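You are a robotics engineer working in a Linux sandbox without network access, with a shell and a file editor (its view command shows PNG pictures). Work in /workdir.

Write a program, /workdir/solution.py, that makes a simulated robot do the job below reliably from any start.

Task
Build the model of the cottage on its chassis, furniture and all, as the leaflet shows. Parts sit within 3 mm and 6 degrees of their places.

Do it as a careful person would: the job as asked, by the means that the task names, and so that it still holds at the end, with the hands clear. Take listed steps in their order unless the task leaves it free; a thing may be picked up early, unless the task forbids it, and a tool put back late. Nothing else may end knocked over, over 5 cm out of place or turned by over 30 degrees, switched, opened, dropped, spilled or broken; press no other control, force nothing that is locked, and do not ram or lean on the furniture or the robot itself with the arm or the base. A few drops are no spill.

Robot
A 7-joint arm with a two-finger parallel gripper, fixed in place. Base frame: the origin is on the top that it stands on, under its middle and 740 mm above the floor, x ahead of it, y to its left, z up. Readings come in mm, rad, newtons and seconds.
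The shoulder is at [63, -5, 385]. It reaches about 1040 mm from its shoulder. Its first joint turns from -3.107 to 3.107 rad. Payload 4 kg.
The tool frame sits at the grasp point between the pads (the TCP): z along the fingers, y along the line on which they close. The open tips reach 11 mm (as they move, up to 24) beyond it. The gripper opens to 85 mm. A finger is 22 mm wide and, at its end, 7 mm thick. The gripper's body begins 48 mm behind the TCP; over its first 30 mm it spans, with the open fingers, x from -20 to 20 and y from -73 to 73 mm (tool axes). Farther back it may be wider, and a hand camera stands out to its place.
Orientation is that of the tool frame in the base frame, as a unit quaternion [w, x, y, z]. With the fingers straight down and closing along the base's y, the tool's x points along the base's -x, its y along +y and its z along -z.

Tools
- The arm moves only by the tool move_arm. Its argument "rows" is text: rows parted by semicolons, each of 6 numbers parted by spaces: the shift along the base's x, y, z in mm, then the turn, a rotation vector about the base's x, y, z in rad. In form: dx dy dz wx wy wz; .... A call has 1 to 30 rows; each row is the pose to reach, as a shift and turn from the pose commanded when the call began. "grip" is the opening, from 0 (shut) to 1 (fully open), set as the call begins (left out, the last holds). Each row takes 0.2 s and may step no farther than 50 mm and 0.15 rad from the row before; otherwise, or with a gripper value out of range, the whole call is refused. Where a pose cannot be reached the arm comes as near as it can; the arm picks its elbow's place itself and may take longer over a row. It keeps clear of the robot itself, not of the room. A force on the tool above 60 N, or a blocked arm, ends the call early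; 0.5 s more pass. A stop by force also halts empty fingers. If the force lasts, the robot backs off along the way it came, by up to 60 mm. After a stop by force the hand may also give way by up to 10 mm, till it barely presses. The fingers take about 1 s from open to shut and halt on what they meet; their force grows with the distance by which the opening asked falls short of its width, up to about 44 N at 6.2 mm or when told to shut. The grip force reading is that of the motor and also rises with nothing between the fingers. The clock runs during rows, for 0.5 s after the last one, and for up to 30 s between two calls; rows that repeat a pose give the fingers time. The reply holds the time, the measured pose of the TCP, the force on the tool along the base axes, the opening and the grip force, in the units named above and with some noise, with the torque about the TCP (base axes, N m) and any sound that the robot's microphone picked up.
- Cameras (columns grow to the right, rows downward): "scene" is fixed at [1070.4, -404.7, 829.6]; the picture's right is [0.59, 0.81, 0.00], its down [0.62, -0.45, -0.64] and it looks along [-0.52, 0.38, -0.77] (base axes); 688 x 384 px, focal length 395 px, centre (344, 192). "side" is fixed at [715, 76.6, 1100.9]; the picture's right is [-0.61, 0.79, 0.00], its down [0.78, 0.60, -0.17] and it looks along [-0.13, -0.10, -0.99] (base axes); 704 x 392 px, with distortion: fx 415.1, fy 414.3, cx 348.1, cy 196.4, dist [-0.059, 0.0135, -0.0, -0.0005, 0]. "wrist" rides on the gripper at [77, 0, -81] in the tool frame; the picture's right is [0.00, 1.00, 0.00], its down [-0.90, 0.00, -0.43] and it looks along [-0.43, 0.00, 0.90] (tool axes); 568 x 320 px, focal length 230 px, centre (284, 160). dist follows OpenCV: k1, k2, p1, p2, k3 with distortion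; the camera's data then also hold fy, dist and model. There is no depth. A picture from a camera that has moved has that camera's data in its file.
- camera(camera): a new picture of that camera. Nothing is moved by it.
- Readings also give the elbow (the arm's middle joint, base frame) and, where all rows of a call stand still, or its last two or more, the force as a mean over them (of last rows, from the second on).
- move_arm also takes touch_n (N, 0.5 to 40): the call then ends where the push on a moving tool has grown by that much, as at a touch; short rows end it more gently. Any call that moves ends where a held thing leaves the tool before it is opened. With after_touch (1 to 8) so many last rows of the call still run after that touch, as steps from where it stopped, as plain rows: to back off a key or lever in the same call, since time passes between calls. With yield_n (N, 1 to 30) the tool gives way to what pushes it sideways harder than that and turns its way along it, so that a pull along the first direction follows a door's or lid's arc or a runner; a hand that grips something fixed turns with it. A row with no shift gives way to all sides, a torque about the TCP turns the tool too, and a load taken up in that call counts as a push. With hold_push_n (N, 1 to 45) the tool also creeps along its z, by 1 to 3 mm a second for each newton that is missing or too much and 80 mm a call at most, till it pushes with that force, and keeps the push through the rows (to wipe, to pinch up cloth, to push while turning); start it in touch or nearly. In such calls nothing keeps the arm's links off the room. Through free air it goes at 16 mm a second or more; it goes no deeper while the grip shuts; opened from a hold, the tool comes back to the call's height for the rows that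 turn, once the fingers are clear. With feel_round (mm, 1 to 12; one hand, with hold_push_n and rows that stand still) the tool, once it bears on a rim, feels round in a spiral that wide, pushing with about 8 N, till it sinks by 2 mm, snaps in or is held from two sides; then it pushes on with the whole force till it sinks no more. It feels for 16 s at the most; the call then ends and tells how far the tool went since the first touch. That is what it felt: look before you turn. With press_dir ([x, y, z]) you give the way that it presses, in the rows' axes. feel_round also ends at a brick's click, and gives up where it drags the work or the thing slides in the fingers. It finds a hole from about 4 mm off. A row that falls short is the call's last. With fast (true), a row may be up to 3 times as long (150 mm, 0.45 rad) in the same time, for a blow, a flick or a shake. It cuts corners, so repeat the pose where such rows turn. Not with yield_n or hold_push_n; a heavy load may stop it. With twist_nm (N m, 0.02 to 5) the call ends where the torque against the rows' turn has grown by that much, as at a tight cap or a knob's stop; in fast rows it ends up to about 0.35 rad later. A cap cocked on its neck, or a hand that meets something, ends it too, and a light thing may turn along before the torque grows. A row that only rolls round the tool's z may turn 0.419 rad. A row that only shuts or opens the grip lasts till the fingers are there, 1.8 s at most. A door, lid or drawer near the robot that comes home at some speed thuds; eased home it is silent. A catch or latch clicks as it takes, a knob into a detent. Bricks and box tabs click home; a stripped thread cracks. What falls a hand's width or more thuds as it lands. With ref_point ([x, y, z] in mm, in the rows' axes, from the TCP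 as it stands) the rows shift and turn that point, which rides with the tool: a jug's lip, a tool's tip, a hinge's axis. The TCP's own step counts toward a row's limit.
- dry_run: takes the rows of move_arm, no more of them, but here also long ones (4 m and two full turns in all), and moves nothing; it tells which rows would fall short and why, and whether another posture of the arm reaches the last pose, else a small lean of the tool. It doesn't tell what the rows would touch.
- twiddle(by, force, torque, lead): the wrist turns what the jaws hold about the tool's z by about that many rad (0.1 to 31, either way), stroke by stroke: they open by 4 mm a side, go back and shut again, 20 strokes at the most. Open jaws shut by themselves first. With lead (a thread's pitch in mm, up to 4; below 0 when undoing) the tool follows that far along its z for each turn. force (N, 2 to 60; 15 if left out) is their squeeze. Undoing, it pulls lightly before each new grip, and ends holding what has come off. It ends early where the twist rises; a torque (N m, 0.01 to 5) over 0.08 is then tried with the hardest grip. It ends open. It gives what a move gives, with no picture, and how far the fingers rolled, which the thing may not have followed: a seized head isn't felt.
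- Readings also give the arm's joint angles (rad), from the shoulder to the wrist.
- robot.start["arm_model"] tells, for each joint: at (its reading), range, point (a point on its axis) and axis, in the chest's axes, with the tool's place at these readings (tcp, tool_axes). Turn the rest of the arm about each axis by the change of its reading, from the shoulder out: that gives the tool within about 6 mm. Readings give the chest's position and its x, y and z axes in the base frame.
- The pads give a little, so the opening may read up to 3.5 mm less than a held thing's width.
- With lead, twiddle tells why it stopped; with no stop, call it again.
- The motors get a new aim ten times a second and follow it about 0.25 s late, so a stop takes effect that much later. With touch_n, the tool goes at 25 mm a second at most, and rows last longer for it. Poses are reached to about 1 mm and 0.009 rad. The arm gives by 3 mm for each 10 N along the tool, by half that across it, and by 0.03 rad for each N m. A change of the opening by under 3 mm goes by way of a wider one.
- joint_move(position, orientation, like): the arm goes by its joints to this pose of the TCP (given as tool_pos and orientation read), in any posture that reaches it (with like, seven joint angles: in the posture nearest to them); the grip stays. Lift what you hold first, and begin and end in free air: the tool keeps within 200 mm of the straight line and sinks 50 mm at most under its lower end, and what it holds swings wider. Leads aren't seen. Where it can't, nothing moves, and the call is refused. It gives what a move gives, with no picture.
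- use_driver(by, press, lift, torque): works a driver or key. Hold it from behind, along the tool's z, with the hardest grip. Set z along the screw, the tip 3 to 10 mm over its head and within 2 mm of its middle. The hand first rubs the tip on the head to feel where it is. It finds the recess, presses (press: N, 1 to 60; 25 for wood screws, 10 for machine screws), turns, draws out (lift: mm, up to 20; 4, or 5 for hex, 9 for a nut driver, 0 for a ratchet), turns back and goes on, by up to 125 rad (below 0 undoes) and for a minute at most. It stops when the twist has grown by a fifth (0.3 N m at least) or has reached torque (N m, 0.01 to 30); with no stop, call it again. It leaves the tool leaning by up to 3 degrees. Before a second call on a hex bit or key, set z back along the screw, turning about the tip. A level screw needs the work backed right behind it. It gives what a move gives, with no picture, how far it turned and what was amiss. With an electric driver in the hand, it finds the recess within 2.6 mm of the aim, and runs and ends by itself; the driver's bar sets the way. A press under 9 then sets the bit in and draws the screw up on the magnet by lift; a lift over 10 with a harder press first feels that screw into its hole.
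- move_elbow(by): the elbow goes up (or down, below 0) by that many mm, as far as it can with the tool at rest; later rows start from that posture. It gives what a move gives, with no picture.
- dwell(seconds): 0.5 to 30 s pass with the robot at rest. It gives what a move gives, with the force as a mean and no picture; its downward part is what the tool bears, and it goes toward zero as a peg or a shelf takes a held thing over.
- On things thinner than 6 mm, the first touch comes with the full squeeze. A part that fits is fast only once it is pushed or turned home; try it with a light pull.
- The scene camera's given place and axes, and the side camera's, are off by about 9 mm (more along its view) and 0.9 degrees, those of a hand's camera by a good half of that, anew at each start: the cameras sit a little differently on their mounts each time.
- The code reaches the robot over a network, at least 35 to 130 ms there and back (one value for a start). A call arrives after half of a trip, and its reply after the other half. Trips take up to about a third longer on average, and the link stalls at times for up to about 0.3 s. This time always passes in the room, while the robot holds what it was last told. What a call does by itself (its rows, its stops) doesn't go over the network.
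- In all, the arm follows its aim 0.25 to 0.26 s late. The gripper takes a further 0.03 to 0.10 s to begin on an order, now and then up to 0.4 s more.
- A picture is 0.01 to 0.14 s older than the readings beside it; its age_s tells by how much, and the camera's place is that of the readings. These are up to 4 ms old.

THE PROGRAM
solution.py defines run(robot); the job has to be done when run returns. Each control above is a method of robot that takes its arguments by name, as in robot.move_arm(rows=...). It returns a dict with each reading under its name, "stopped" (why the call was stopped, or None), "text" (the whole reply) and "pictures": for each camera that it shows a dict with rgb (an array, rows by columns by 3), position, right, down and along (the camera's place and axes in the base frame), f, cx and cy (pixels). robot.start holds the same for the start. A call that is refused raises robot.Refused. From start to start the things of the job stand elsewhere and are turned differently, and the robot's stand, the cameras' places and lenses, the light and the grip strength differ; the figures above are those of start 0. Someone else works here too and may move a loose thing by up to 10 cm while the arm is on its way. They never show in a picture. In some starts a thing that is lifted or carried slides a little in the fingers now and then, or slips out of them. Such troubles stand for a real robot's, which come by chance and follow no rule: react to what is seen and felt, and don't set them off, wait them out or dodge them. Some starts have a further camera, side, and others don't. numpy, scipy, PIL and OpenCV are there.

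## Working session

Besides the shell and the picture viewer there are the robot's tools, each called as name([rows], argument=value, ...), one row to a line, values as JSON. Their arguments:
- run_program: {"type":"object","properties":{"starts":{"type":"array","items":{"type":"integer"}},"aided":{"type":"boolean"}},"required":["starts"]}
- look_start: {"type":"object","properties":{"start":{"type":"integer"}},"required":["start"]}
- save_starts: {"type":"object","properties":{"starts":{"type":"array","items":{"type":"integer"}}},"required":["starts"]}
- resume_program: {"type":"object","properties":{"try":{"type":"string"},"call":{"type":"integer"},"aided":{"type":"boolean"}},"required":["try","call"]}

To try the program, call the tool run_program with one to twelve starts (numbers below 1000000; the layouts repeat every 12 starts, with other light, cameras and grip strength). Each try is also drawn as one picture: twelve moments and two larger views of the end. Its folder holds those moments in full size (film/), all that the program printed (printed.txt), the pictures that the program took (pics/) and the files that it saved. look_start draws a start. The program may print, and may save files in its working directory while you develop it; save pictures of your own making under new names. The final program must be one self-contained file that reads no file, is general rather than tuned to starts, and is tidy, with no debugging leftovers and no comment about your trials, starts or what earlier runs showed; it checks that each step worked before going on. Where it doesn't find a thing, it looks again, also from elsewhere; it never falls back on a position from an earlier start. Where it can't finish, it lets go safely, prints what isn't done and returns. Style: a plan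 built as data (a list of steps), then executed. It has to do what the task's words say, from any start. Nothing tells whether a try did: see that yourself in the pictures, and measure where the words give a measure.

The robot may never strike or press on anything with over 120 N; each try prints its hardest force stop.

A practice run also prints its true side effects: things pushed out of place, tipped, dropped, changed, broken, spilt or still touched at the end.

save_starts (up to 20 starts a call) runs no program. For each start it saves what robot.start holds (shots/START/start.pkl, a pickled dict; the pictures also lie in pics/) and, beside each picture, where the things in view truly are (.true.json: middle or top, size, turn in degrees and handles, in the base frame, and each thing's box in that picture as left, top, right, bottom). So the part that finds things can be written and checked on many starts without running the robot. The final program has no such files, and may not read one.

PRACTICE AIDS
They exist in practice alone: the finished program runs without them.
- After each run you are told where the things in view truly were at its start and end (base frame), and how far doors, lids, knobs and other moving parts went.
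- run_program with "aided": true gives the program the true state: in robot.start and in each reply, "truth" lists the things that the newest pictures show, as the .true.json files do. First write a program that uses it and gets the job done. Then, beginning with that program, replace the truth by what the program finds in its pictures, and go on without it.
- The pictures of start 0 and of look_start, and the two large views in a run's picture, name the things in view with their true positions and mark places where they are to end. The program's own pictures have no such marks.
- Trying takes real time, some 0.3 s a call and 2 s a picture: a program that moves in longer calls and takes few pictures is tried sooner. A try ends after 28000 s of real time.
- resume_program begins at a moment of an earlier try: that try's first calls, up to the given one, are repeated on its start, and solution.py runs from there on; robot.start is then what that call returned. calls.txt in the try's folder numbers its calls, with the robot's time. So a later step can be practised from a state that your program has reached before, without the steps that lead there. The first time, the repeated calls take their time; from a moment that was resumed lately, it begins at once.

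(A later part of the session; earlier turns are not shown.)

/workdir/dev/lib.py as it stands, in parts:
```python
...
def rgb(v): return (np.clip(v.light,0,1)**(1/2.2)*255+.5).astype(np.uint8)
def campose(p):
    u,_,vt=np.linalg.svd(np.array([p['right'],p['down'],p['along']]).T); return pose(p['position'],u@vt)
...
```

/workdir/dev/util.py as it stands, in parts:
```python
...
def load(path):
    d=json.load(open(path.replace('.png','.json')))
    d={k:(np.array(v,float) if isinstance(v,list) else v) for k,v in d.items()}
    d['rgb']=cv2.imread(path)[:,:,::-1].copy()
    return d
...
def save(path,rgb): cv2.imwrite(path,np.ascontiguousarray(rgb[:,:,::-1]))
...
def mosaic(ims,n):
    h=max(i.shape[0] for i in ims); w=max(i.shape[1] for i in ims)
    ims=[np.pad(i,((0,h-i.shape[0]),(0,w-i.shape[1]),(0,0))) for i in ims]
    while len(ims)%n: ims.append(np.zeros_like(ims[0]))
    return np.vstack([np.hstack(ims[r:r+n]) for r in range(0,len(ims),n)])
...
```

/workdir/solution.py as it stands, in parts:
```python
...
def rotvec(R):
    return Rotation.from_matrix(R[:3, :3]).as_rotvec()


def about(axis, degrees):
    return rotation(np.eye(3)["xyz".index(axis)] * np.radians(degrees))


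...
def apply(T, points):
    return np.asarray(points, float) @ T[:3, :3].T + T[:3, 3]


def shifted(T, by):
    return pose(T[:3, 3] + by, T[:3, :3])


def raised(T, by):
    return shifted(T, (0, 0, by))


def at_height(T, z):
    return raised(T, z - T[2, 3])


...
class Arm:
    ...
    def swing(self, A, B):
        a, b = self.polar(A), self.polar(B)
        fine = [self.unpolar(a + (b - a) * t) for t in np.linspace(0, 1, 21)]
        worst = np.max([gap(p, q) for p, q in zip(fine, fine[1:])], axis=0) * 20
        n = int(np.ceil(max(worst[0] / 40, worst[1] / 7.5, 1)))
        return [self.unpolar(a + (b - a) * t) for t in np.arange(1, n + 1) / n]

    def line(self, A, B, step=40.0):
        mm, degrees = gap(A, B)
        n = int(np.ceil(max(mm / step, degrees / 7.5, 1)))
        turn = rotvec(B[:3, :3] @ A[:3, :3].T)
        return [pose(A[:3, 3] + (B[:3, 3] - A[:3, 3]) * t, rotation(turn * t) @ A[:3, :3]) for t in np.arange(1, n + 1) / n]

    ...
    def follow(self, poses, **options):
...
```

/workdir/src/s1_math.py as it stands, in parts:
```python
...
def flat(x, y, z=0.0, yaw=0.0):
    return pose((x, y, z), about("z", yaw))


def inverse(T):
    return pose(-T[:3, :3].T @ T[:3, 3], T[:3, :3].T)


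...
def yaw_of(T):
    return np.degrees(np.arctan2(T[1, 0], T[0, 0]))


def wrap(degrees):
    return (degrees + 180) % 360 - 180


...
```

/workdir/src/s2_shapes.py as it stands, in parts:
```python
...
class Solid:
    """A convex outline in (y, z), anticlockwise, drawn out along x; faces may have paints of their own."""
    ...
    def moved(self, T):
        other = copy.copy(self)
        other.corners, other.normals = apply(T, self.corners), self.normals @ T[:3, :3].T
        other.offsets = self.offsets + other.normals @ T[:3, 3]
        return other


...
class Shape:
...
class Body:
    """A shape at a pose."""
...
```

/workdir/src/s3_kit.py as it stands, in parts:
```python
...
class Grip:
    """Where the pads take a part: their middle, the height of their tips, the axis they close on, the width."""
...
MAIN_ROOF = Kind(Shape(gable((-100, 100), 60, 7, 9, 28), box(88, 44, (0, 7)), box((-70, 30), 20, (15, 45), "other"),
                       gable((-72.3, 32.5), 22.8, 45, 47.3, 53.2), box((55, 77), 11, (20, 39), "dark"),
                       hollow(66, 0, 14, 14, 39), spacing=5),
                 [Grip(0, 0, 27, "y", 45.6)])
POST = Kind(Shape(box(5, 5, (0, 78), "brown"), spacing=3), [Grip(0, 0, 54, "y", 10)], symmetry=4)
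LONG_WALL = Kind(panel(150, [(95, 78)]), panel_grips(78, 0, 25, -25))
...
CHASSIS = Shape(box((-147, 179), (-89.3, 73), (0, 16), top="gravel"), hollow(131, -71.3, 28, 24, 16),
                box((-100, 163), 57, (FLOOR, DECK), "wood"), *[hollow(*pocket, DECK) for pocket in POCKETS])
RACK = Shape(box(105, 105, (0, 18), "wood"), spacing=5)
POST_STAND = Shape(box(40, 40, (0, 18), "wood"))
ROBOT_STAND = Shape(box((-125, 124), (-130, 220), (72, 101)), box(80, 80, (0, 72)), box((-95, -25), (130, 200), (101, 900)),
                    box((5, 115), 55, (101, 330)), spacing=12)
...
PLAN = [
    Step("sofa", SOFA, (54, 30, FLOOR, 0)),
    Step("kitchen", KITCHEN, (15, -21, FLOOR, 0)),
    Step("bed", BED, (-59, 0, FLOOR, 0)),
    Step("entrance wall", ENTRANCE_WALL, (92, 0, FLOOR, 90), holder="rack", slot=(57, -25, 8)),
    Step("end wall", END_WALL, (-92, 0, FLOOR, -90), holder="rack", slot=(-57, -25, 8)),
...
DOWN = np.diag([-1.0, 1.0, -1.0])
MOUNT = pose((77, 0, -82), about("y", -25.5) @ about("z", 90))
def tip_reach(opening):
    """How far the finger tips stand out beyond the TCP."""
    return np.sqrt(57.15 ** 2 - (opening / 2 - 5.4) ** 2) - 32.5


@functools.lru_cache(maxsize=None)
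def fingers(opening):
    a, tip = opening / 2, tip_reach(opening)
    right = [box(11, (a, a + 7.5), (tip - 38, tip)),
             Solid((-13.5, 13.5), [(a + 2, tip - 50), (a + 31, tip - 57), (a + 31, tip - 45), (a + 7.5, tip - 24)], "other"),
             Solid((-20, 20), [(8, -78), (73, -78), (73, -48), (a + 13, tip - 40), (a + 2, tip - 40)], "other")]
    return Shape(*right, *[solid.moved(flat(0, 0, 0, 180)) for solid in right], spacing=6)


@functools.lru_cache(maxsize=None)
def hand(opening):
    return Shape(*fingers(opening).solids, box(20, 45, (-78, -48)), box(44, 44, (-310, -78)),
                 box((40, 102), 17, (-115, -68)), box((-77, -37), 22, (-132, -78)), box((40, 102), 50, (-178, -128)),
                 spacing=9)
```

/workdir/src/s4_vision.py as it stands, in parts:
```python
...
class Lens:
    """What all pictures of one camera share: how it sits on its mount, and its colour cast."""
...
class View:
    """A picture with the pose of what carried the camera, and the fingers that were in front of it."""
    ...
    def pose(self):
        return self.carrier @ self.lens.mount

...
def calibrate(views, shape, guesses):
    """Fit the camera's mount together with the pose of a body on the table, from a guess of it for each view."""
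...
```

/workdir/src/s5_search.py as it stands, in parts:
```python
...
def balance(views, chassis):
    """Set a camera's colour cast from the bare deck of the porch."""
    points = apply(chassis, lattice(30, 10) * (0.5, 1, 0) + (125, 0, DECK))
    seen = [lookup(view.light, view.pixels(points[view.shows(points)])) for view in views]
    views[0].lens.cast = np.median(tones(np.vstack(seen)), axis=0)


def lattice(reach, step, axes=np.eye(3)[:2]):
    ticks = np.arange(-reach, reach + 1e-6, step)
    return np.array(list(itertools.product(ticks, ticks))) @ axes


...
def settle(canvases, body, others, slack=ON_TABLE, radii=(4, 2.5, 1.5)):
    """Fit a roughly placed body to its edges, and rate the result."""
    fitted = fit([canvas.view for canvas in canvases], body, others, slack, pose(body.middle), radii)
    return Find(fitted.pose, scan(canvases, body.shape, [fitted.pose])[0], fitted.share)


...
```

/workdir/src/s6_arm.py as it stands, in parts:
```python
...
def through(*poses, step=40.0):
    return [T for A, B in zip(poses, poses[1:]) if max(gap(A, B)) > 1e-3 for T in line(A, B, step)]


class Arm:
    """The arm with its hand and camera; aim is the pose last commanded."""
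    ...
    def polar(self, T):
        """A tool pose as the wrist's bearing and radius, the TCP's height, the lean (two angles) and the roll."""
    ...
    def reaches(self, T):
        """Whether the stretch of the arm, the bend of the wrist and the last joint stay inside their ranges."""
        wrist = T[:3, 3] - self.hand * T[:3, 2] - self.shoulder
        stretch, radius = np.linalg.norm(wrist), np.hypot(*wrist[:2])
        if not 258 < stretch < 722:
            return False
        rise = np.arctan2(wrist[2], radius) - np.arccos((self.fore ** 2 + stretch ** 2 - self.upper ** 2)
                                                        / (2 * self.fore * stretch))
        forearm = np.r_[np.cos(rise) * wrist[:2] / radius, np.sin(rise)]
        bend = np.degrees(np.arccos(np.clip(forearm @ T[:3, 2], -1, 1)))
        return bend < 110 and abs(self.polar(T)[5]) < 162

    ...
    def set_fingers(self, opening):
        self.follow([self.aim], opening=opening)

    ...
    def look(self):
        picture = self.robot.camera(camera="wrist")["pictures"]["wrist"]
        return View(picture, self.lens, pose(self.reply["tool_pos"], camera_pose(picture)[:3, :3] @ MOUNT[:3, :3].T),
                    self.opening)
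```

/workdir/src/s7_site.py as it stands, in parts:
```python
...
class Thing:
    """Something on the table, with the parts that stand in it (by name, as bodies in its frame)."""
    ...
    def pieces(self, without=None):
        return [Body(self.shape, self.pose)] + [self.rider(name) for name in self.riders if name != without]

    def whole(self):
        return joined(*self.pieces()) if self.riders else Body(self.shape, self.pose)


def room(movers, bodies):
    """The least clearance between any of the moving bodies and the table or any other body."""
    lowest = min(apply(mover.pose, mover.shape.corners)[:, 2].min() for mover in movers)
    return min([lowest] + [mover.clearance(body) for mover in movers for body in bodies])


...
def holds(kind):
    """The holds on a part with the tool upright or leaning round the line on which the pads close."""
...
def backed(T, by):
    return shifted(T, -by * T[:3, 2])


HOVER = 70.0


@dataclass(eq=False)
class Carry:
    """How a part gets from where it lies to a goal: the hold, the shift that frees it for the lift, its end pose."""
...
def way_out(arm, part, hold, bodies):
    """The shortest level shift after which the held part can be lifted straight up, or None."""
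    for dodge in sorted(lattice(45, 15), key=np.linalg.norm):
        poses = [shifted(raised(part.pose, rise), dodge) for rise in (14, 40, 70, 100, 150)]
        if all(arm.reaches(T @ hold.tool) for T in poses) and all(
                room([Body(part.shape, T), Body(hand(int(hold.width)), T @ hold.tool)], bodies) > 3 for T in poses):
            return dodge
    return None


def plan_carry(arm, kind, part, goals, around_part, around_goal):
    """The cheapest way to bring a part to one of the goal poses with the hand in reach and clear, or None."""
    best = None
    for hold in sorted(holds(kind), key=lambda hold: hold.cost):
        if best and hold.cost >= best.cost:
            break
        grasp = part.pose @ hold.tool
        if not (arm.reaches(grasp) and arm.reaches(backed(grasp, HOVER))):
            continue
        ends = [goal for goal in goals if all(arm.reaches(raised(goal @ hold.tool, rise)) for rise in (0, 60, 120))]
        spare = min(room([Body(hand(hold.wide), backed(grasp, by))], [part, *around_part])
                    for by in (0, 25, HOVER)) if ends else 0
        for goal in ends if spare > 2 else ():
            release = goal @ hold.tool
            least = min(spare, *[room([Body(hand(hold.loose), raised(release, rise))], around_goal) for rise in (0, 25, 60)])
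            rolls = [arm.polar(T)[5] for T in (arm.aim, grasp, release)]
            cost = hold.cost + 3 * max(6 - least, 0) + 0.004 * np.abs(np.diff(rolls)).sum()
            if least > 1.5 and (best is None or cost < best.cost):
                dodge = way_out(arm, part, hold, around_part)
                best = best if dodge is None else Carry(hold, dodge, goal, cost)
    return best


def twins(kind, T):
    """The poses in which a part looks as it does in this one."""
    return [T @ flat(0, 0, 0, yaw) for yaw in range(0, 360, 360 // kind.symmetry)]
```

```bash
cd /workdir; python - <<'EOF'
p='src/s3_kit.py'; s=open(p).read()
old=s[s.index('@functools.lru_cache(maxsize=None)\ndef fingers'):s.index('@functools.lru_cache(maxsize=None)\ndef hand')]
new='''@functools.lru_cache(maxsize=None)
def fingers(opening):
    a, tip = opening / 2, tip_reach(opening)
    crank = np.radians(33) - np.arcsin((a - 5.4) / 57.15)
    y, z = 37.5 + 32 * np.cos(crank), 32 * np.sin(crank) - 83
    links = np.array([(8, -93), (y, z - 7), (y, z + 4), (a + 32, tip - 47), (a + 13, tip - 39), (a + 2, tip - 39)])
    right = [box(11, (a, a + 7.5), (tip - 38, tip)),
             Solid((-13.5, 13.5), [(a + 2, tip - 50), (a + 31, tip - 57), (a + 31, tip - 45), (a + 7.5, tip - 24)], "other"),
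             Solid((-20, 20), links[ConvexHull(links).vertices], "other")]
    return Shape(*right, *[solid.moved(flat(0, 0, 0, 180)) for solid in right], spacing=6)


'''
s=s.replace(old,new).replace('[Grip(0, 0, 54, "y", 10)]','[Grip(0, 0, 58, "y", 10)]')
open(p,'w').write(s)
p='src/s6_arm.py'; s=open(p).read()
s=s.replace("abs(self.polar(T)[5]) < 162","abs(self.polar(T)[5]) < 177")
open(p,'w').write(s)
EOF
cat > dev/g3.py <<'EOF'
exec(open('/workdir/dev/lib.py').read())
class R: start=pickle.load(open('/workdir/shots/0/start.pkl','rb'))
arm=Arm(R)
Q=pickle.load(open('/workdir/dev/all12.pkl','rb'))
for k in (1,2,6,7,9):
    F=Q[k]; H=F['chassis']; part=Body(MAIN_ROOF.shape,F['main roof'])
    house=Thing(CHASSIS,H,{s.name:Body(s.kind.shape,flat(*s.place)) for s in PLAN[:15]})
    B={'house':house.pieces(),'robot':[Body(ROBOT_STAND,np.eye(4))],'stand':[Body(POST_STAND,F['post stand'])]}
    print(k,part.pose[:2,3],yaw_of(part.pose),(inverse(H)@part.pose)[:2,3],wrap(yaw_of(part.pose)-yaw_of(H)))
    for h in holds(MAIN_ROOF):
        g=part.pose@h.tool; lean=np.degrees(np.arccos(-h.tool[2,2]))
        if lean>51 or not arm.reaches(g): continue
        print('   ',round(lean),np.round(h.tool[0,[0,2]],1),arm.reaches(backed(g,70)),np.round(arm.polar(g)[[1,5]]),{n:round(min(room([Body(hand(h.wide),backed(g,by))],b) for by in (0,25,70)),1) for n,b in {**B,'part':[part]}.items()},way_out(arm,part,h,sum(B.values(),[])))
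L=pickle.load(open('/workdir/runs/008_start3/log.pkl','rb')); print([(l['tag'],l['grip']) for l in L if l['grip']<80])
ims=[]; lens=Lens(pickle.load(open('/workdir/dev/cal12.pkl','rb'))[3][0])
for l in [l for l in L if l['grip']<80][:3]+[L[0]]:
    v=View(l,lens,pose(l['tool_pos'],campose(l)[:3,:3]@MOUNT[:3,:3].T),l['grip']); im=rgb(v); im[v.free==0,0]=160; ims.append(im)
save('/tmp/a.png',mosaic(ims,2))
EOF
python dev/g3.py
```

```text
1 [189.74  94.34] 136.26952790030916 [355.87   9.78] 0.11239172830659072
    50 [-0.6  0.8] True [318. -30.] {'house': np.float64(-24.7), 'robot': np.float64(15.1), 'stand': np.float64(15.1), 'part': np.float64(7.0)} None
    45 [-0.7  0.7] True [302. -32.] {'house': np.float64(-18.6), 'robot': np.float64(26.2), 'stand': np.float64(26.2), 'part': np.float64(7.7)} None
    40 [-0.8  0.6] True [284. -34.] {'house': np.float64(-12.8), 'robot': np.float64(26.1), 'stand': np.float64(29.4), 'part': np.float64(7.7)} None
    35 [-0.8  0.6] True [266. -36.] {'house': np.float64(3.7), 'robot': np.float64(22.6), 'stand': np.float64(29.5), 'part': np.float64(7.7)} None
    45 [-0.7 -0.7] True [ 255. -142.] {'house': np.float64(29.2), 'robot': np.float64(-16.8), 'stand': np.float64(29.2), 'part': np.float64(7.7)} None
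    50 [-0.6 -0.8] True [ 270. -144.] {'house': np.float64(29.0), 'robot': np.float64(-24.3), 'stand': np.float64(29.0), 'part': np.float64(7.7)} None
    50 [ 0.6 -0.8] True [270.  36.] {'house': np.float64(15.1), 'robot': np.float64(-24.3), 'stand': np.float64(15.1), 'part': np.float64(7.7)} None
    45 [ 0.7 -0.7] True [255.  38.] {'house': np.float64(26.2), 'robot': np.float64(-20.1), 'stand': np.float64(26.2), 'part': np.float64(7.7)} None
    35 [0.8 0.6] True [266. 144.] {'house': np.float64(24.6), 'robot': np.float64(22.6), 'stand': np.float64(29.5), 'part': np.float64(7.7)} None
    40 [0.8 0.6] True [284. 146.] {'house': np.float64(10.7), 'robot': np.float64(26.1), 'stand': np.float64(29.4), 'part': np.float64(7.7)} None
    45 [0.7 0.7] True [302. 148.] {'house': np.float64(-5.4), 'robot': np.float64(29.2), 'stand': np.float64(29.2), 'part': np.float64(7.7)} None
    50 [0.6 0.8] True [318. 150.] {'house': np.float64(-8.4), 'robot': np.float64(29.0), 'stand': np.float64(27.7), 'part': np.float64(7.0)} None
2 [202.21  99.76] 138.7556805627518 [307.45  17.5 ] 1.4966598696067308
    50 [-0.6  0.8] True [335. -30.] {'house': np.float64(-24.1), 'robot': np.float64(15.1), 'stand': np.float64(15.1), 'part': np.float64(7.0)} None
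    45 [-0.7  0.7] True [318. -32.] {'house': np.float64(-23.2), 'robot': np.float64(26.2), 'stand': np.float64(26.2), 'part': np.float64(7.7)} None
    40 [-0.8  0.6] True [301. -34.] {'house': np.float64(-22.7), 'robot': np.float64(29.4), 'stand': np.float64(29.4), 'part': np.float64(7.7)} None
    35 [-0.8  0.6] True [283. -37.] {'house': np.float64(-24.5), 'robot': np.float64(29.5), 'stand': np.float64(29.5), 'part': np.float64(7.7)} None
    30 [-0.9  0.5] True [264. -40.] {'house': np.float64(-17.9), 'robot': np.float64(29.7), 'stand': np.float64(29.7), 'part': np.float64(7.7)} None
    45 [-0.7 -0.7] True [ 252. -138.] {'house': np.float64(29.2), 'robot': np.float64(-17.3), 'stand': np.float64(29.2), 'part': np.float64(7.7)} None
    50 [-0.6 -0.8] True [ 267. -141.] {'house': np.float64(29.0), 'robot': np.float64(-22.2), 'stand': np.float64(29.0), 'part': np.float64(7.7)} None
    50 [ 0.6 -0.8] True [267.  39.] {'house': np.float64(15.1), 'robot': np.float64(-22.2), 'stand': np.float64(15.1), 'part': np.float64(7.7)} None
    45 [ 0.7 -0.7] True [252.  42.] {'house': np.float64(26.2), 'robot': np.float64(-22.0), 'stand': np.float64(26.2), 'part': np.float64(7.7)} None
    30 [0.9 0.5] True [264. 140.] {'house': np.float64(3.6), 'robot': np.float64(29.7), 'stand': np.float64(29.7), 'part': np.float64(7.7)} None
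    35 [0.8 0.6] True [283. 143.] {'house': np.float64(-8.9), 'robot': np.float64(29.5), 'stand': np.float64(29.5), 'part': np.float64(7.7)} None
    40 [0.8 0.6] True [301. 146.] {'house': np.float64(-10.9), 'robot': np.float64(29.4), 'stand': np.float64(29.4), 'part': np.float64(7.7)} None
    45 [0.7 0.7] True [318. 148.] {'house': np.float64(-14.0), 'robot': np.float64(29.2), 'stand': np.float64(29.2), 'part': np.float64(7.7)} None
    50 [0.6 0.8] True [335. 150.] {'house': np.float64(-21.4), 'robot': np.float64(29.0), 'stand': np.float64(29.0), 'part': np.float64(7.0)} None
6 [217.61  89.74] 138.61476651043023 [323.88 -19.47] -7.383021272100137
    50 [-0.6  0.8] True [351. -29.] {'house': np.float64(-19.7), 'robot': np.float64(15.1), 'stand': np.float64(15.1), 'part': np.float64(7.0)} None
    45 [-0.7  0.7] True [335. -31.] {'house': np.float64(-23.9), 'robot': np.float64(26.2), 'stand': np.float64(26.2), 'part': np.float64(7.7)} None
    40 [-0.8  0.6] True [317. -33.] {'house': np.float64(-23.4), 'robot': np.float64(29.4), 'stand': np.float64(29.4), 'part': np.float64(7.7)} None
    35 [-0.8  0.6] True [299. -35.] {'house': np.float64(-20.5), 'robot': np.float64(29.5), 'stand': np.float64(29.5), 'part': np.float64(7.7)} None
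    30 [-0.9  0.5] True [280. -38.] {'house': np.float64(-6.5), 'robot': np.float64(29.7), 'stand': np.float64(29.7), 'part': np.float64(7.7)} None
    25 [-0.9  0.4] True [260. -41.] {'house': np.float64(6.5), 'robot': np.float64(29.8), 'stand': np.float64(29.8), 'part': np.float64(7.7)} None
    45 [-0.7 -0.7] True [ 241. -135.] {'house': np.float64(29.2), 'robot': np.float64(-15.8), 'stand': np.float64(29.2), 'part': np.float64(7.7)} None
    50 [-0.6 -0.8] True [ 255. -138.] {'house': np.float64(29.0), 'robot': np.float64(-20.6), 'stand': np.float64(29.0), 'part': np.float64(7.7)} None
    50 [ 0.6 -0.8] True [255.  42.] {'house': np.float64(15.1), 'robot': np.float64(-20.6), 'stand': np.float64(15.1), 'part': np.float64(7.7)} None
    45 [ 0.7 -0.7] True [241.  45.] {'house': np.float64(26.2), 'robot': np.float64(-21.7), 'stand': np.float64(26.2), 'part': np.float64(7.7)} None
    25 [0.9 0.4] True [260. 139.] {'house': np.float64(25.0), 'robot': np.float64(29.8), 'stand': np.float64(29.8), 'part': np.float64(7.7)} [30.  0.  0.]
    30 [0.9 0.5] True [280. 142.] {'house': np.float64(13.7), 'robot': np.float64(29.7), 'stand': np.float64(29.7), 'part': np.float64(7.7)} [30.  0.  0.]
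    35 [0.8 0.6] True [299. 145.] {'house': np.float64(3.4), 'robot': np.float64(29.5), 'stand': np.float64(29.5), 'part': np.float64(7.7)} None
    40 [0.8 0.6] True [317. 147.] {'house': np.float64(-11.4), 'robot': np.float64(29.4), 'stand': np.float64(29.4), 'part': np.float64(7.7)} None
    45 [0.7 0.7] True [335. 149.] {'house': np.float64(-18.6), 'robot': np.float64(29.2), 'stand': np.float64(29.2), 'part': np.float64(7.7)} None
    50 [0.6 0.8] True [351. 151.] {'house': np.float64(-18.6), 'robot': np.float64(29.0), 'stand': np.float64(29.0), 'part': np.float64(7.0)} None
7 [201.53 -34.95] 85.87449760300603 [369.78 -13.02] -10.63548272945144
    50 [-0.6  0.8] True [308. -28.] {'house': np.float64(-20.9), 'robot': np.float64(1.2), 'stand': np.float64(15.1), 'part': np.float64(7.0)} [ 0. 15.  0.]
    45 [-0.7  0.7] True [291. -30.] {'house': np.float64(-12.2), 'robot': np.float64(2.3), 'stand': np.float64(26.2), 'part': np.float64(7.7)} [ 0. 15.  0.]
    40 [-0.8  0.6] True [273. -32.] {'house': np.float64(-3.0), 'robot': np.float64(3.0), 'stand': np.float64(29.4), 'part': np.float64(7.7)} [0. 0. 0.]
    35 [-0.8  0.6] True [255. -34.] {'house': np.float64(11.2), 'robot': np.float64(3.6), 'stand': np.float64(29.5), 'part': np.float64(7.7)} [  0. -15.   0.]
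    45 [-0.7 -0.7] True [ 250. -145.] {'house': np.float64(29.2), 'robot': np.float64(12.4), 'stand': np.float64(29.2), 'part': np.float64(7.7)} [ 0. 15.  0.]
    50 [-0.6 -0.8] True [ 265. -147.] {'house': np.float64(29.0), 'robot': np.float64(12.4), 'stand': np.float64(29.0), 'part': np.float64(7.7)} [0. 0. 0.]
    50 [ 0.6 -0.8] True [265.  33.] {'house': np.float64(15.1), 'robot': np.float64(12.4), 'stand': np.float64(15.1), 'part': np.float64(7.7)} [0. 0. 0.]
    45 [ 0.7 -0.7] True [250.  35.] {'house': np.float64(26.2), 'robot': np.float64(12.4), 'stand': np.float64(26.2), 'part': np.float64(7.7)} [ 0. 15.  0.]
    35 [0.8 0.6] True [255. 146.] {'house': np.float64(28.2), 'robot': np.float64(3.6), 'stand': np.float64(29.5), 'part': np.float64(7.7)} [  0. -15.   0.]
    40 [0.8 0.6] True [273. 148.] {'house': np.float64(18.0), 'robot': np.float64(3.0), 'stand': np.float64(29.4), 'part': np.float64(7.7)} [0. 0. 0.]
    45 [0.7 0.7] True [291. 150.] {'house': np.float64(3.6), 'robot': np.float64(2.3), 'stand': np.float64(29.2), 'part': np.float64(7.7)} [0. 0. 0.]
    50 [0.6 0.8] True [308. 152.] {'house': np.float64(-4.5), 'robot': np.float64(1.2), 'stand': np.float64(29.0), 'part': np.float64(7.0)} [0. 0. 0.]
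9 [201.49 -33.74] 80.74130520831177 [348.19  -9.08] -12.223338168612287
    50 [-0.6  0.8] True [296. -29.] {'house': np.float64(-24.7), 'robot': np.float64(-5.3), 'stand': np.float64(15.1), 'part': np.float64(7.0)} [15. 45.  0.]
    45 [-0.7  0.7] True [280. -31.] {'house': np.float64(-20.6), 'robot': np.float64(-3.9), 'stand': np.float64(26.2), 'part': np.float64(7.7)} [15. 30.  0.]
    40 [-0.8  0.6] True [262. -34.] {'house': np.float64(-19.1), 'robot': np.float64(-2.6), 'stand': np.float64(29.4), 'part': np.float64(7.7)} [45. 15.  0.]
    40 [-0.8 -0.6] True [ 245. -144.] {'house': np.float64(29.4), 'robot': np.float64(16.0), 'stand': np.float64(29.4), 'part': np.float64(7.7)} [15. 15.  0.]
    45 [-0.7 -0.7] True [ 262. -146.] {'house': np.float64(29.2), 'robot': np.float64(16.4), 'stand': np.float64(29.2), 'part': np.float64(7.7)} [15.  0.  0.]
    50 [-0.6 -0.8] True [ 278. -149.] {'house': np.float64(29.0), 'robot': np.float64(17.5), 'stand': np.float64(29.0), 'part': np.float64(7.7)} [15.  0.  0.]
    50 [ 0.6 -0.8] True [278.  31.] {'house': np.float64(15.1), 'robot': np.float64(15.1), 'stand': np.float64(15.1), 'part': np.float64(7.7)} [15.  0.  0.]
    45 [ 0.7 -0.7] True [262.  34.] {'house': np.float64(26.2), 'robot': np.float64(16.4), 'stand': np.float64(26.2), 'part': np.float64(7.7)} [15.  0.  0.]
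    40 [ 0.8 -0.6] True [245.  36.] {'house': np.float64(29.4), 'robot': np.float64(16.0), 'stand': np.float64(29.4), 'part': np.float64(7.7)} [15. 15.  0.]
    40 [0.8 0.6] True [262. 146.] {'house': np.float64(5.9), 'robot': np.float64(-2.6), 'stand': np.float64(29.4), 'part': np.float64(7.7)} [15.  0.  0.]
    45 [0.7 0.7] True [280. 149.] {'house': np.float64(-5.5), 'robot': np.float64(-3.9), 'stand': np.float64(29.2), 'part': np.float64(7.7)} [15.  0.  0.]
    50 [0.6 0.8] True [296. 151.] {'house': np.float64(-13.0), 'robot': np.float64(-5.3), 'stand': np.float64(29.0), 'part': np.float64(7.0)} [15.  0.  0.]
[('hand', 25.2), ('hand', 25.2), ('hand', 25.2), ('hand', 25.2)]
```

View /tmp/a.png

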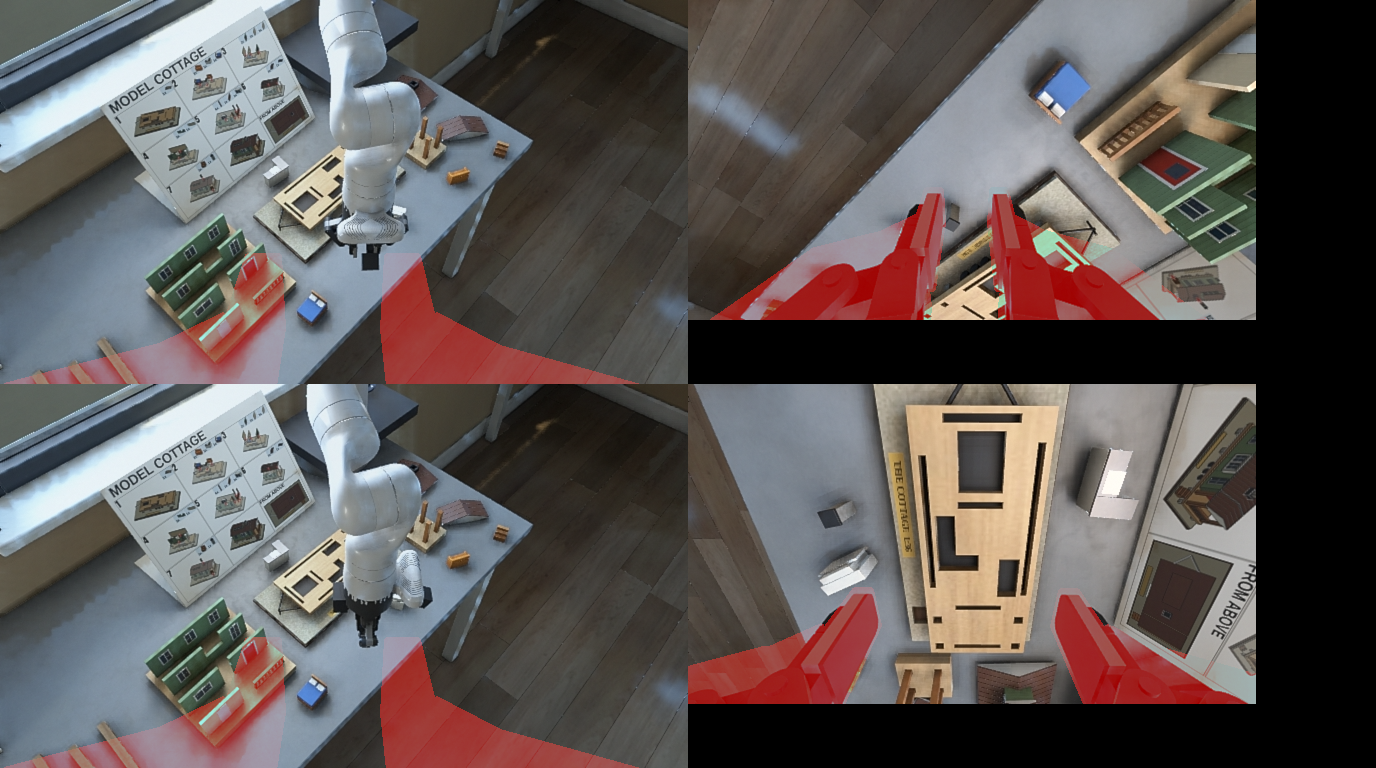

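```bash
cd /workdir; python - <<'EOF'
p='src/s7_site.py'; s=open(p).read()
s=s.replace('''    for dodge in sorted(lattice(45, 15), key=np.linalg.norm):
        poses = [shifted(raised(part.pose, rise), dodge) for rise in (14, 40, 70, 100, 150)]
''','''    for dodge in sorted(lattice(75, 15), key=np.linalg.norm):
        poses = [shifted(raised(part.pose, rise), dodge * share)
                 for rise, share in ((70, 1), (50, 1), (FREE + 8, 1), (FREE + 4, 0.5), (100, 1), (150, 1))]
''').replace("HOVER = 70.0\n","HOVER = 70.0\nFREE = 15.0\n")
s=s.replace('''                best = best if dodge is None else Carry(hold, dodge, goal, cost)
''','''                if dodge is not None and (best is None or cost + 0.2 * np.linalg.norm(dodge) < best.cost):
                    best = Carry(hold, dodge, goal, cost + 0.2 * np.linalg.norm(dodge))
''').replace("0.004 * np.abs(np.diff(rolls)).sum()\n","0.004 * np.abs(np.diff(rolls)).sum()\n            cost += 0.5 * np.clip(np.abs(rolls[1:]) - 160, 0, None).sum()\n")
open(p,'w').write(s)
p='src/s3_kit.py'; s=open(p).read()
s=s.replace("(a + 31, tip - 45), (a + 7.5, tip - 24)]","(a + 31, tip - 45), (a + 10, tip - 16)]")
open(p,'w').write(s)
EOF
python dev/g2.py | sed 's/| post [0-9] l[05] w10 c[0-9]  *//g; s/| end wall l[^|]*//; s/| partition l[^|]*//'
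cat > dev/rec.py <<'EOF'

import pickle, time, os


class Recorder:
    def __init__(self, robot):
        self.robot, self.start, self.Refused = robot, robot.start, robot.Refused
        self.n = 0
        self.file = open('calls.pkl', 'wb')
        pickle.dump(('start', {}, robot.start), self.file)

    def __getattr__(self, name):
        def call(**kw):
            self.n += 1
            r = getattr(self.robot, name)(**kw)
            pickle.dump((name, kw, r), self.file); self.file.flush()
            self.last = r
            if r.get('truth'): self.truth = r['truth']
            return r
        return call


TRACE = open('trace.txt', 'w')
REC = None


def trace(*a):
    def f(x):
        if isinstance(x, (float, np.floating)): return f'{x:.2f}'
        if isinstance(x, np.ndarray): return '[' + ' '.join(f'{v:.2f}' for v in x.ravel()) + ']'
        return str(x)
    TRACE.write(f'#{REC.n if REC else 0} ' + ' '.join(f(x) for x in a) + '\n'); TRACE.flush()


def six(A, B):
    """A relative to B, in B's axes: mm and degrees."""
    D = inverse(B) @ A
    return np.r_[D[:3, 3], np.degrees(rotvec(D))]
EOF
cat > dev/x1.py <<'EOF'

def vantage(target, yaw, tilt, dist):
    R = about('z', yaw) @ about('y', -tilt) @ DOWN
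    return pose(np.array(target) - R @ MOUNT[:3, 2] * dist - R @ MOUNT[:3, 3], R)

def travel(arm, T, safe=300):
    a = at_height(arm.aim, max(safe, arm.aim[2, 3])); b = at_height(T, max(safe, T[2, 3]))
    ok = arm.follow(through(arm.aim, a) + arm.swing(a, b) + through(b, T) + [T] * 2)
    if not ok: trace('TRAVEL SHORT', arm.reply['text'])
    return ok

def run(robot):
    global REC
    robot = REC = Recorder(robot)
    k = int(os.getcwd().split('start')[-1]) % 12
    F = pickle.load(open('/workdir/dev/all12.pkl', 'rb'))[k]
    arm = Arm(robot); H = F['chassis']
    arm.go(at_height(arm.aim, 320)); arm.settle()
    views = []
    for base, d, at in ((0, 240, (-40, 0)), (90, 200, (90, 0)), (180, 240, (100, 0)), (270, 260, (-30, 0))):
        for dy in (0, 25, -25):
            T = vantage(apply(H, (*at, 46)), yaw_of(H) + base + dy, 0, d + 30)
            if arm.reaches(T) and abs(arm.polar(T)[5]) < 160:
                travel(arm, T, 320 if not views else 150); views.append(arm.look()); break
    G = [fit([v], Body(CHASSIS, H), slack=(15, 15, 8, 1, 1, 3), radii=(12, 8, 5, 3, 2)) for v in views]
    f = calibrate([v for v, g in zip(views, G) if g.share > 0.6], CHASSIS, [g.pose for g in G if g.share > 0.6])
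    trace('cal', [round(g.share, 2) for g in G], f.share, six(f.pose, H), six(arm.lens.mount, MOUNT)); H = f.pose
    balance(views, H)
    SH = {s.name: s.kind.shape for s in PLAN}; SH.update({'rack': RACK, 'post stand': POST_STAND, 'chassis': CHASSIS})
    things = {n: Thing(SH[n], T) for n, T in F.items()}
    things['robot'] = Thing(ROBOT_STAND, np.eye(4)); house = things['chassis']; house.pose = H
    for st in PLAN:
        if st.holder: things[st.holder].riders[st.name] = Body(st.kind.shape, flat(*st.slot))
    for st in PLAN:
        trace('=====', st.name, 't', arm.reply['time_s'])
        src = things[st.holder or st.name]
        others = [b for t in things.values() if t is not src for b in t.pieces()]
        B = others + (src.pieces(st.name) if st.holder else [])
        c = plan_carry(arm, st.kind, Body(st.kind.shape, src.pose @ flat(*st.slot)), twins(st.kind, house.pose @ flat(*st.place)), B, B)
        if c is None: trace('no plan'); continue
        h = c.hold; rel = inverse(house.pose) @ c.goal
        grasp = src.pose @ flat(*st.slot) @ h.tool
        arm.set_fingers(h.wide)
        travel(arm, backed(grasp, HOVER), 260); arm.settle()
        v = arm.look()
        f = fit([v], src.whole(), others)
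        trace('pick fit', f.share, f.count, six(f.pose, src.pose), 'lean', np.degrees(np.arccos(-h.tool[2, 2])), 'err', six(arm.now, arm.aim)); src.pose = f.pose
        P = src.pose @ flat(*st.slot); grasp = P @ h.tool
        ok = arm.go(backed(grasp, 40)) and arm.go(grasp, touch_n=8)
        e0 = six(arm.now, grasp)
        arm.follow([arm.aim] * 2, opening=0); 
        trace('grip', ok, e0, six(arm.now, grasp), 'w', arm.opening, h.width, 'F', arm.reply['ft_force'], arm.reply['grip_force'])
        held = inverse(arm.now) @ P
        arm.go(raised(grasp, FREE), step=5)
        trace('lifted', 'w', arm.opening, 'F', arm.reply['ft_force'], arm.reply['stopped'])
        if st.holder: del src.riders[st.name]
        else: del things[st.name]
        up = shifted(raised(grasp, FREE + 8), c.dodge)
        arm.go(up, raised(up, 120))
        goal = house.pose @ rel; aside = house.pose[:3, :3] @ st.aside
        top = max(b.pose[2, 3] + b.shape.high[2] for b in house.pieces())
        high = shifted(raised(goal, max(top + 8 - goal[2, 3], st.depth + 10)), aside)
        travel(arm, high @ inverse(held), 260); arm.settle()
        for stage in (0, 1):
            v = arm.look()
            part = Body(st.kind.shape, v.carrier @ held)
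            g = fit([v], part, slack=(2, 1, 2, 1, 3, 1), frame=v.carrier, radii=(6, 3, 1.5))
            f = fit([v], house.whole(), [Body(st.kind.shape, g.pose)])
            trace('hand fit', g.share, g.count, six(inverse(v.carrier) @ g.pose @ inverse(held), np.eye(4)), 'house', f.share, f.count, six(f.pose, house.pose), 'w', arm.opening)
            if g.share > 0.4: held = inverse(v.carrier) @ g.pose
            if f.share > 0.4: house.pose = f.pose
            goal = house.pose @ rel; seat = goal @ inverse(held)
            if stage == 0:
                ok = arm.go(shifted(raised(seat, st.depth + 4), aside), touch_n=8)
                if not ok: trace('STOP on the way down', arm.reply['text'])
        arm.go(raised(seat, st.depth + 3))
        trace('above', six(arm.now @ held, raised(goal, st.depth + 3)))
        arm.follow(line(arm.aim, raised(seat, -2), 2), touch_n=5)
        left = six(arm.now @ held, goal)
        trace('down', left, arm.reply['stopped'], arm.reply['ft_force'], arm.reply['text'][:300] if 'click' in arm.reply['text'] else '')
        if left[2] > 2:
            arm.follow([arm.aim] * 3, hold_push_n=15, feel_round=4, press_dir=[0, 0, -1])
            trace('feel', six(arm.now @ held, goal), arm.reply['text'])
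        else:
            arm.follow([arm.aim] * 5, hold_push_n=15, press_dir=[0, 0, -1])
            trace('push', six(arm.now @ held, goal), arm.reply['text'])
        arm.follow([arm.aim] * 2, opening=h.loose)
        trace('open', six(arm.now @ held, goal), arm.reply['ft_force'])
        arm.go(raised(arm.aim, 70), step=15); arm.settle()
        v = arm.look()
        g = fit([v], Body(st.kind.shape, goal), house.pieces(), slack=(2, 2, 4, 3, 3, 3))
        trace('check', g.share, g.count, six(g.pose, goal))
        if arm.reply['ft_force'] and getattr(robot, 'truth', None):
            for t in robot.truth:
                if st.name.split()[0] in t['name'] and np.linalg.norm(np.subtract(t['centre'], apply(goal, st.kind.shape.middle))) < 30: trace('truth', apply(inverse(house.pose), t['centre']), wrap(t['yaw'] - yaw_of(house.pose)))
        house.riders[st.name] = Body(st.kind.shape, rel)
        pickle.dump((things, arm.lens), open(f'state_{robot.n}.pkl', 'wb')) if 0 else None
    arm.go(at_height(arm.aim, 300))
EOF
cat src/s*.py dev/rec.py dev/x1.py > solution.py; python -c "import solution"
```

```text
0: | post 3 l5 w10 c14  | post 4 l5 w10 c14  | main roof l25 w45.6 c16 [30.  0.] | steps l15 w28 c14  | chimney l25 w17 c10  16
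1: | bed l20 w48 c20  | post 3 l5 w10 c14  | post 4 l5 w10 c14  | main roof NONE r=160 az=100 | steps l15 w28 c14  | chimney l5 w17 c2  18
2: | entrance wall l5 w6 c3  | long wall l5 w6 c3  | railing l5 w6 c7 [-15.   0.] | post 3 NONE r=359 az=-97 | post 4 l5 w10 c14  | main roof l30 w45.6 c30 [45. 30.] | steps l15 w28 c15  17
3: | post 3 l5 w10 c14  | post 4 l5 w10 c13  | main roof l40 w45.6 c17  | steps l15 w28 c15  17
4: | long wall l5 w6 c3  | post 1 l10 w10 c4  | post 2 l20 w10 c8  | post 3 l5 w10 c14  | post 4 l10 w10 c14  | porch roof NONE r=860 az=149 | main roof l5 w45.6 c3  | steps l15 w28 c14  15
5: | sofa NONE r=885 az=50 | long wall l5 w6 c3  | post 3 l10 w10 c15  | post 4 l10 w10 c14  | porch roof NONE r=787 az=27 | main roof l5 w45.6 c3  | steps l30 w28 c20  11
6: | post 3 l5 w10 c14  | post 4 l5 w10 c13  | main roof l25 w45.6 c18 [30. 15.] | steps l10 w28 c19  14
7: | long wall l10 w6 c11  | post 3 l5 w10 c14  | post 4 l5 w10 c14  | main roof l35 w45.6 c25 [  0. -15.] | steps l15 w28 c15  15
8: | entrance wall l5 w6 c3  | long wall l5 w6 c4  | railing l5 w6 c7 [-15.   0.] | post 3 l5 w10 c14  | post 4 l5 w10 c13  | main roof l25 w45.6 c11  | steps NONE r=393 az=-15 18
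9: | kitchen l20 w58 c18  | long wall l5 w6 c8  | post 3 l5 w10 c14  | post 4 l5 w10 c13  | main roof NONE r=145 az=94 | steps l15 w28 c14  15
10: | bed l30 w48 c27  | post 3 NONE r=423 az=-89 | post 4 l5 w10 c14  | main roof l25 w45.6 c10  | steps l15 w28 c14  13
11: | post 3 l5 w10 c14  | post 4 l5 w10 c14  | window l15 w23.3 c7  | main roof l30 w45.6 c12  | steps l15 w28 c14  16
```

run_program(starts=[0,6], aided=true)

```text
start 0: the program ran to its end; ended at 751 s after 358 calls; force stops 0; side effects: none; picture: runs/011_start0/film.png
truly, at the start (base frame, mm): model chassis middle [465.0, -106.0, 23.0], turned 136.0 degrees; long wall middle [650.0, -383.0, 48.0], turned 144.0 degrees; notched wall middle [682.0, -338.0, 48.0], turned 144.0 degrees; end wall middle [760.0, -328.0, 48.0], turned 144.0 degrees; entrance wall middle [668.0, -260.0, 48.0], turned 144.0 degrees; partition wall middle [793.0, -283.0, 44.0], turned 144.0 degrees; porch railing middle [701.0, -216.0, 28.0], turned 144.0 degrees; outset window middle [430.0, 138.0, 19.0], turned -44.0 degrees; model bed middle [703.0, -65.0, 18.0], turned 121.0 degrees; model kitchen middle [647.0, 17.0, 18.0], turned 160.0 degrees; model sofa middle [519.0, 58.0, 17.0], turned -173.0 degrees; porch post middle [354.0, 161.0, 47.0], turned 125.0 degrees; porch post middle [318.0, 136.0, 47.0], turned 125.0 degrees; porch post middle [328.0, 197.0, 47.0], turned 125.0 degrees; porch post middle [292.0, 172.0, 47.0], turned 125.0 degrees; main roof middle [221.0, 60.0, 27.0], turned 143.0 degrees
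truly, at the end (base frame, mm): model chassis middle [465.0, -105.0, 23.0], turned 135.0 degrees; long wall middle [436.0, -155.0, 75.0], turned -45.0 degrees; notched wall middle [505.0, -85.0, 75.0], turned 135.0 degrees; end wall middle [536.0, -186.0, 75.0], turned 46.0 degrees; entrance wall middle [404.0, -57.0, 75.0], turned -135.0 degrees; partition wall middle [487.0, -138.0, 71.0], turned -135.0 degrees; porch railing middle [361.0, -15.0, 55.0], turned -134.0 degrees; outset window middle [499.0, -70.0, 94.0], turned 135.0 degrees; model bed middle [512.0, -162.0, 54.0], turned 135.0 degrees; model kitchen middle [473.0, -95.0, 54.0], turned 135.0 degrees; model sofa middle [410.0, -105.0, 53.0], turned 135.0 degrees; porch post middle [424.0, -11.0, 75.0], turned 135.0 degrees; porch post middle [359.0, -77.0, 75.0], turned 135.0 degrees; porch post middle [394.0, 18.0, 75.0], turned 136.0 degrees; porch post middle [329.0, -47.0, 75.0], turned 45.0 degrees; main roof middle [473.0, -120.0, 135.0], turned 137.0 degrees

start 6: the program ran to its end; ended at 700 s after 338 calls; force stops 0; side effects: none; picture: runs/011_start6/film.png
truly, at the start (base frame, mm): model chassis middle [467.0, -92.0, 23.0], turned 146.0 degrees; long wall middle [593.0, -420.0, 48.0], turned 132.0 degrees; notched wall middle [634.0, -383.0, 48.0], turned 132.0 degrees; end wall middle [713.0, -389.0, 48.0], turned 132.0 degrees; entrance wall middle [637.0, -304.0, 48.0], turned 132.0 degrees; partition wall middle [754.0, -353.0, 44.0], turned 132.0 degrees; porch railing middle [678.0, -267.0, 28.0], turned 132.0 degrees; outset window middle [637.0, -4.0, 19.0], turned -25.0 degrees; model bed middle [444.0, 198.0, 18.0], turned -121.0 degrees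; model kitchen middle [717.0, -100.0, 18.0], turned 73.0 degrees; model sofa middle [592.0, 56.0, 17.0], turned -94.0 degrees; porch post middle [378.0, 165.0, 47.0], turned 146.0 degrees; porch post middle [354.0, 128.0, 47.0], turned 146.0 degrees; porch post middle [342.0, 189.0, 47.0], turned 146.0 degrees; porch post middle [317.0, 153.0, 47.0], turned 146.0 degrees; main roof middle [218.0, 91.0, 27.0], turned 139.0 degrees
truly, at the end (base frame, mm): model chassis middle [467.0, -92.0, 23.0], turned 146.0 degrees; long wall middle [447.0, -149.0, 75.0], turned -34.0 degrees; notched wall middle [502.0, -67.0, 75.0], turned 146.0 degrees; end wall middle [551.0, -159.0, 75.0], turned 56.0 degrees; entrance wall middle [399.0, -56.0, 75.0], turned -124.0 degrees; partition wall middle [495.0, -121.0, 71.0], turned -124.0 degrees; porch railing middle [349.0, -22.0, 55.0], turned 56.0 degrees; outset window middle [492.0, -54.0, 95.0], turned 146.0 degrees; model bed middle [524.0, -140.0, 54.0], turned 146.0 degrees; model kitchen middle [473.0, -81.0, 54.0], turned 146.0 degrees; model sofa middle [413.0, -102.0, 53.0], turned 146.0 degrees; porch post middle [322.0, -62.0, 75.0], turned 146.0 degrees; porch post middle [375.0, 14.0, 75.0], turned 145.0 degrees; porch post middle [357.0, -86.0, 75.0], turned 56.0 degrees; porch post middle [410.0, -8.0, 75.0], turned 146.0 degrees; main roof middle [475.0, -108.0, 135.0], turned 146.0 degrees
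```

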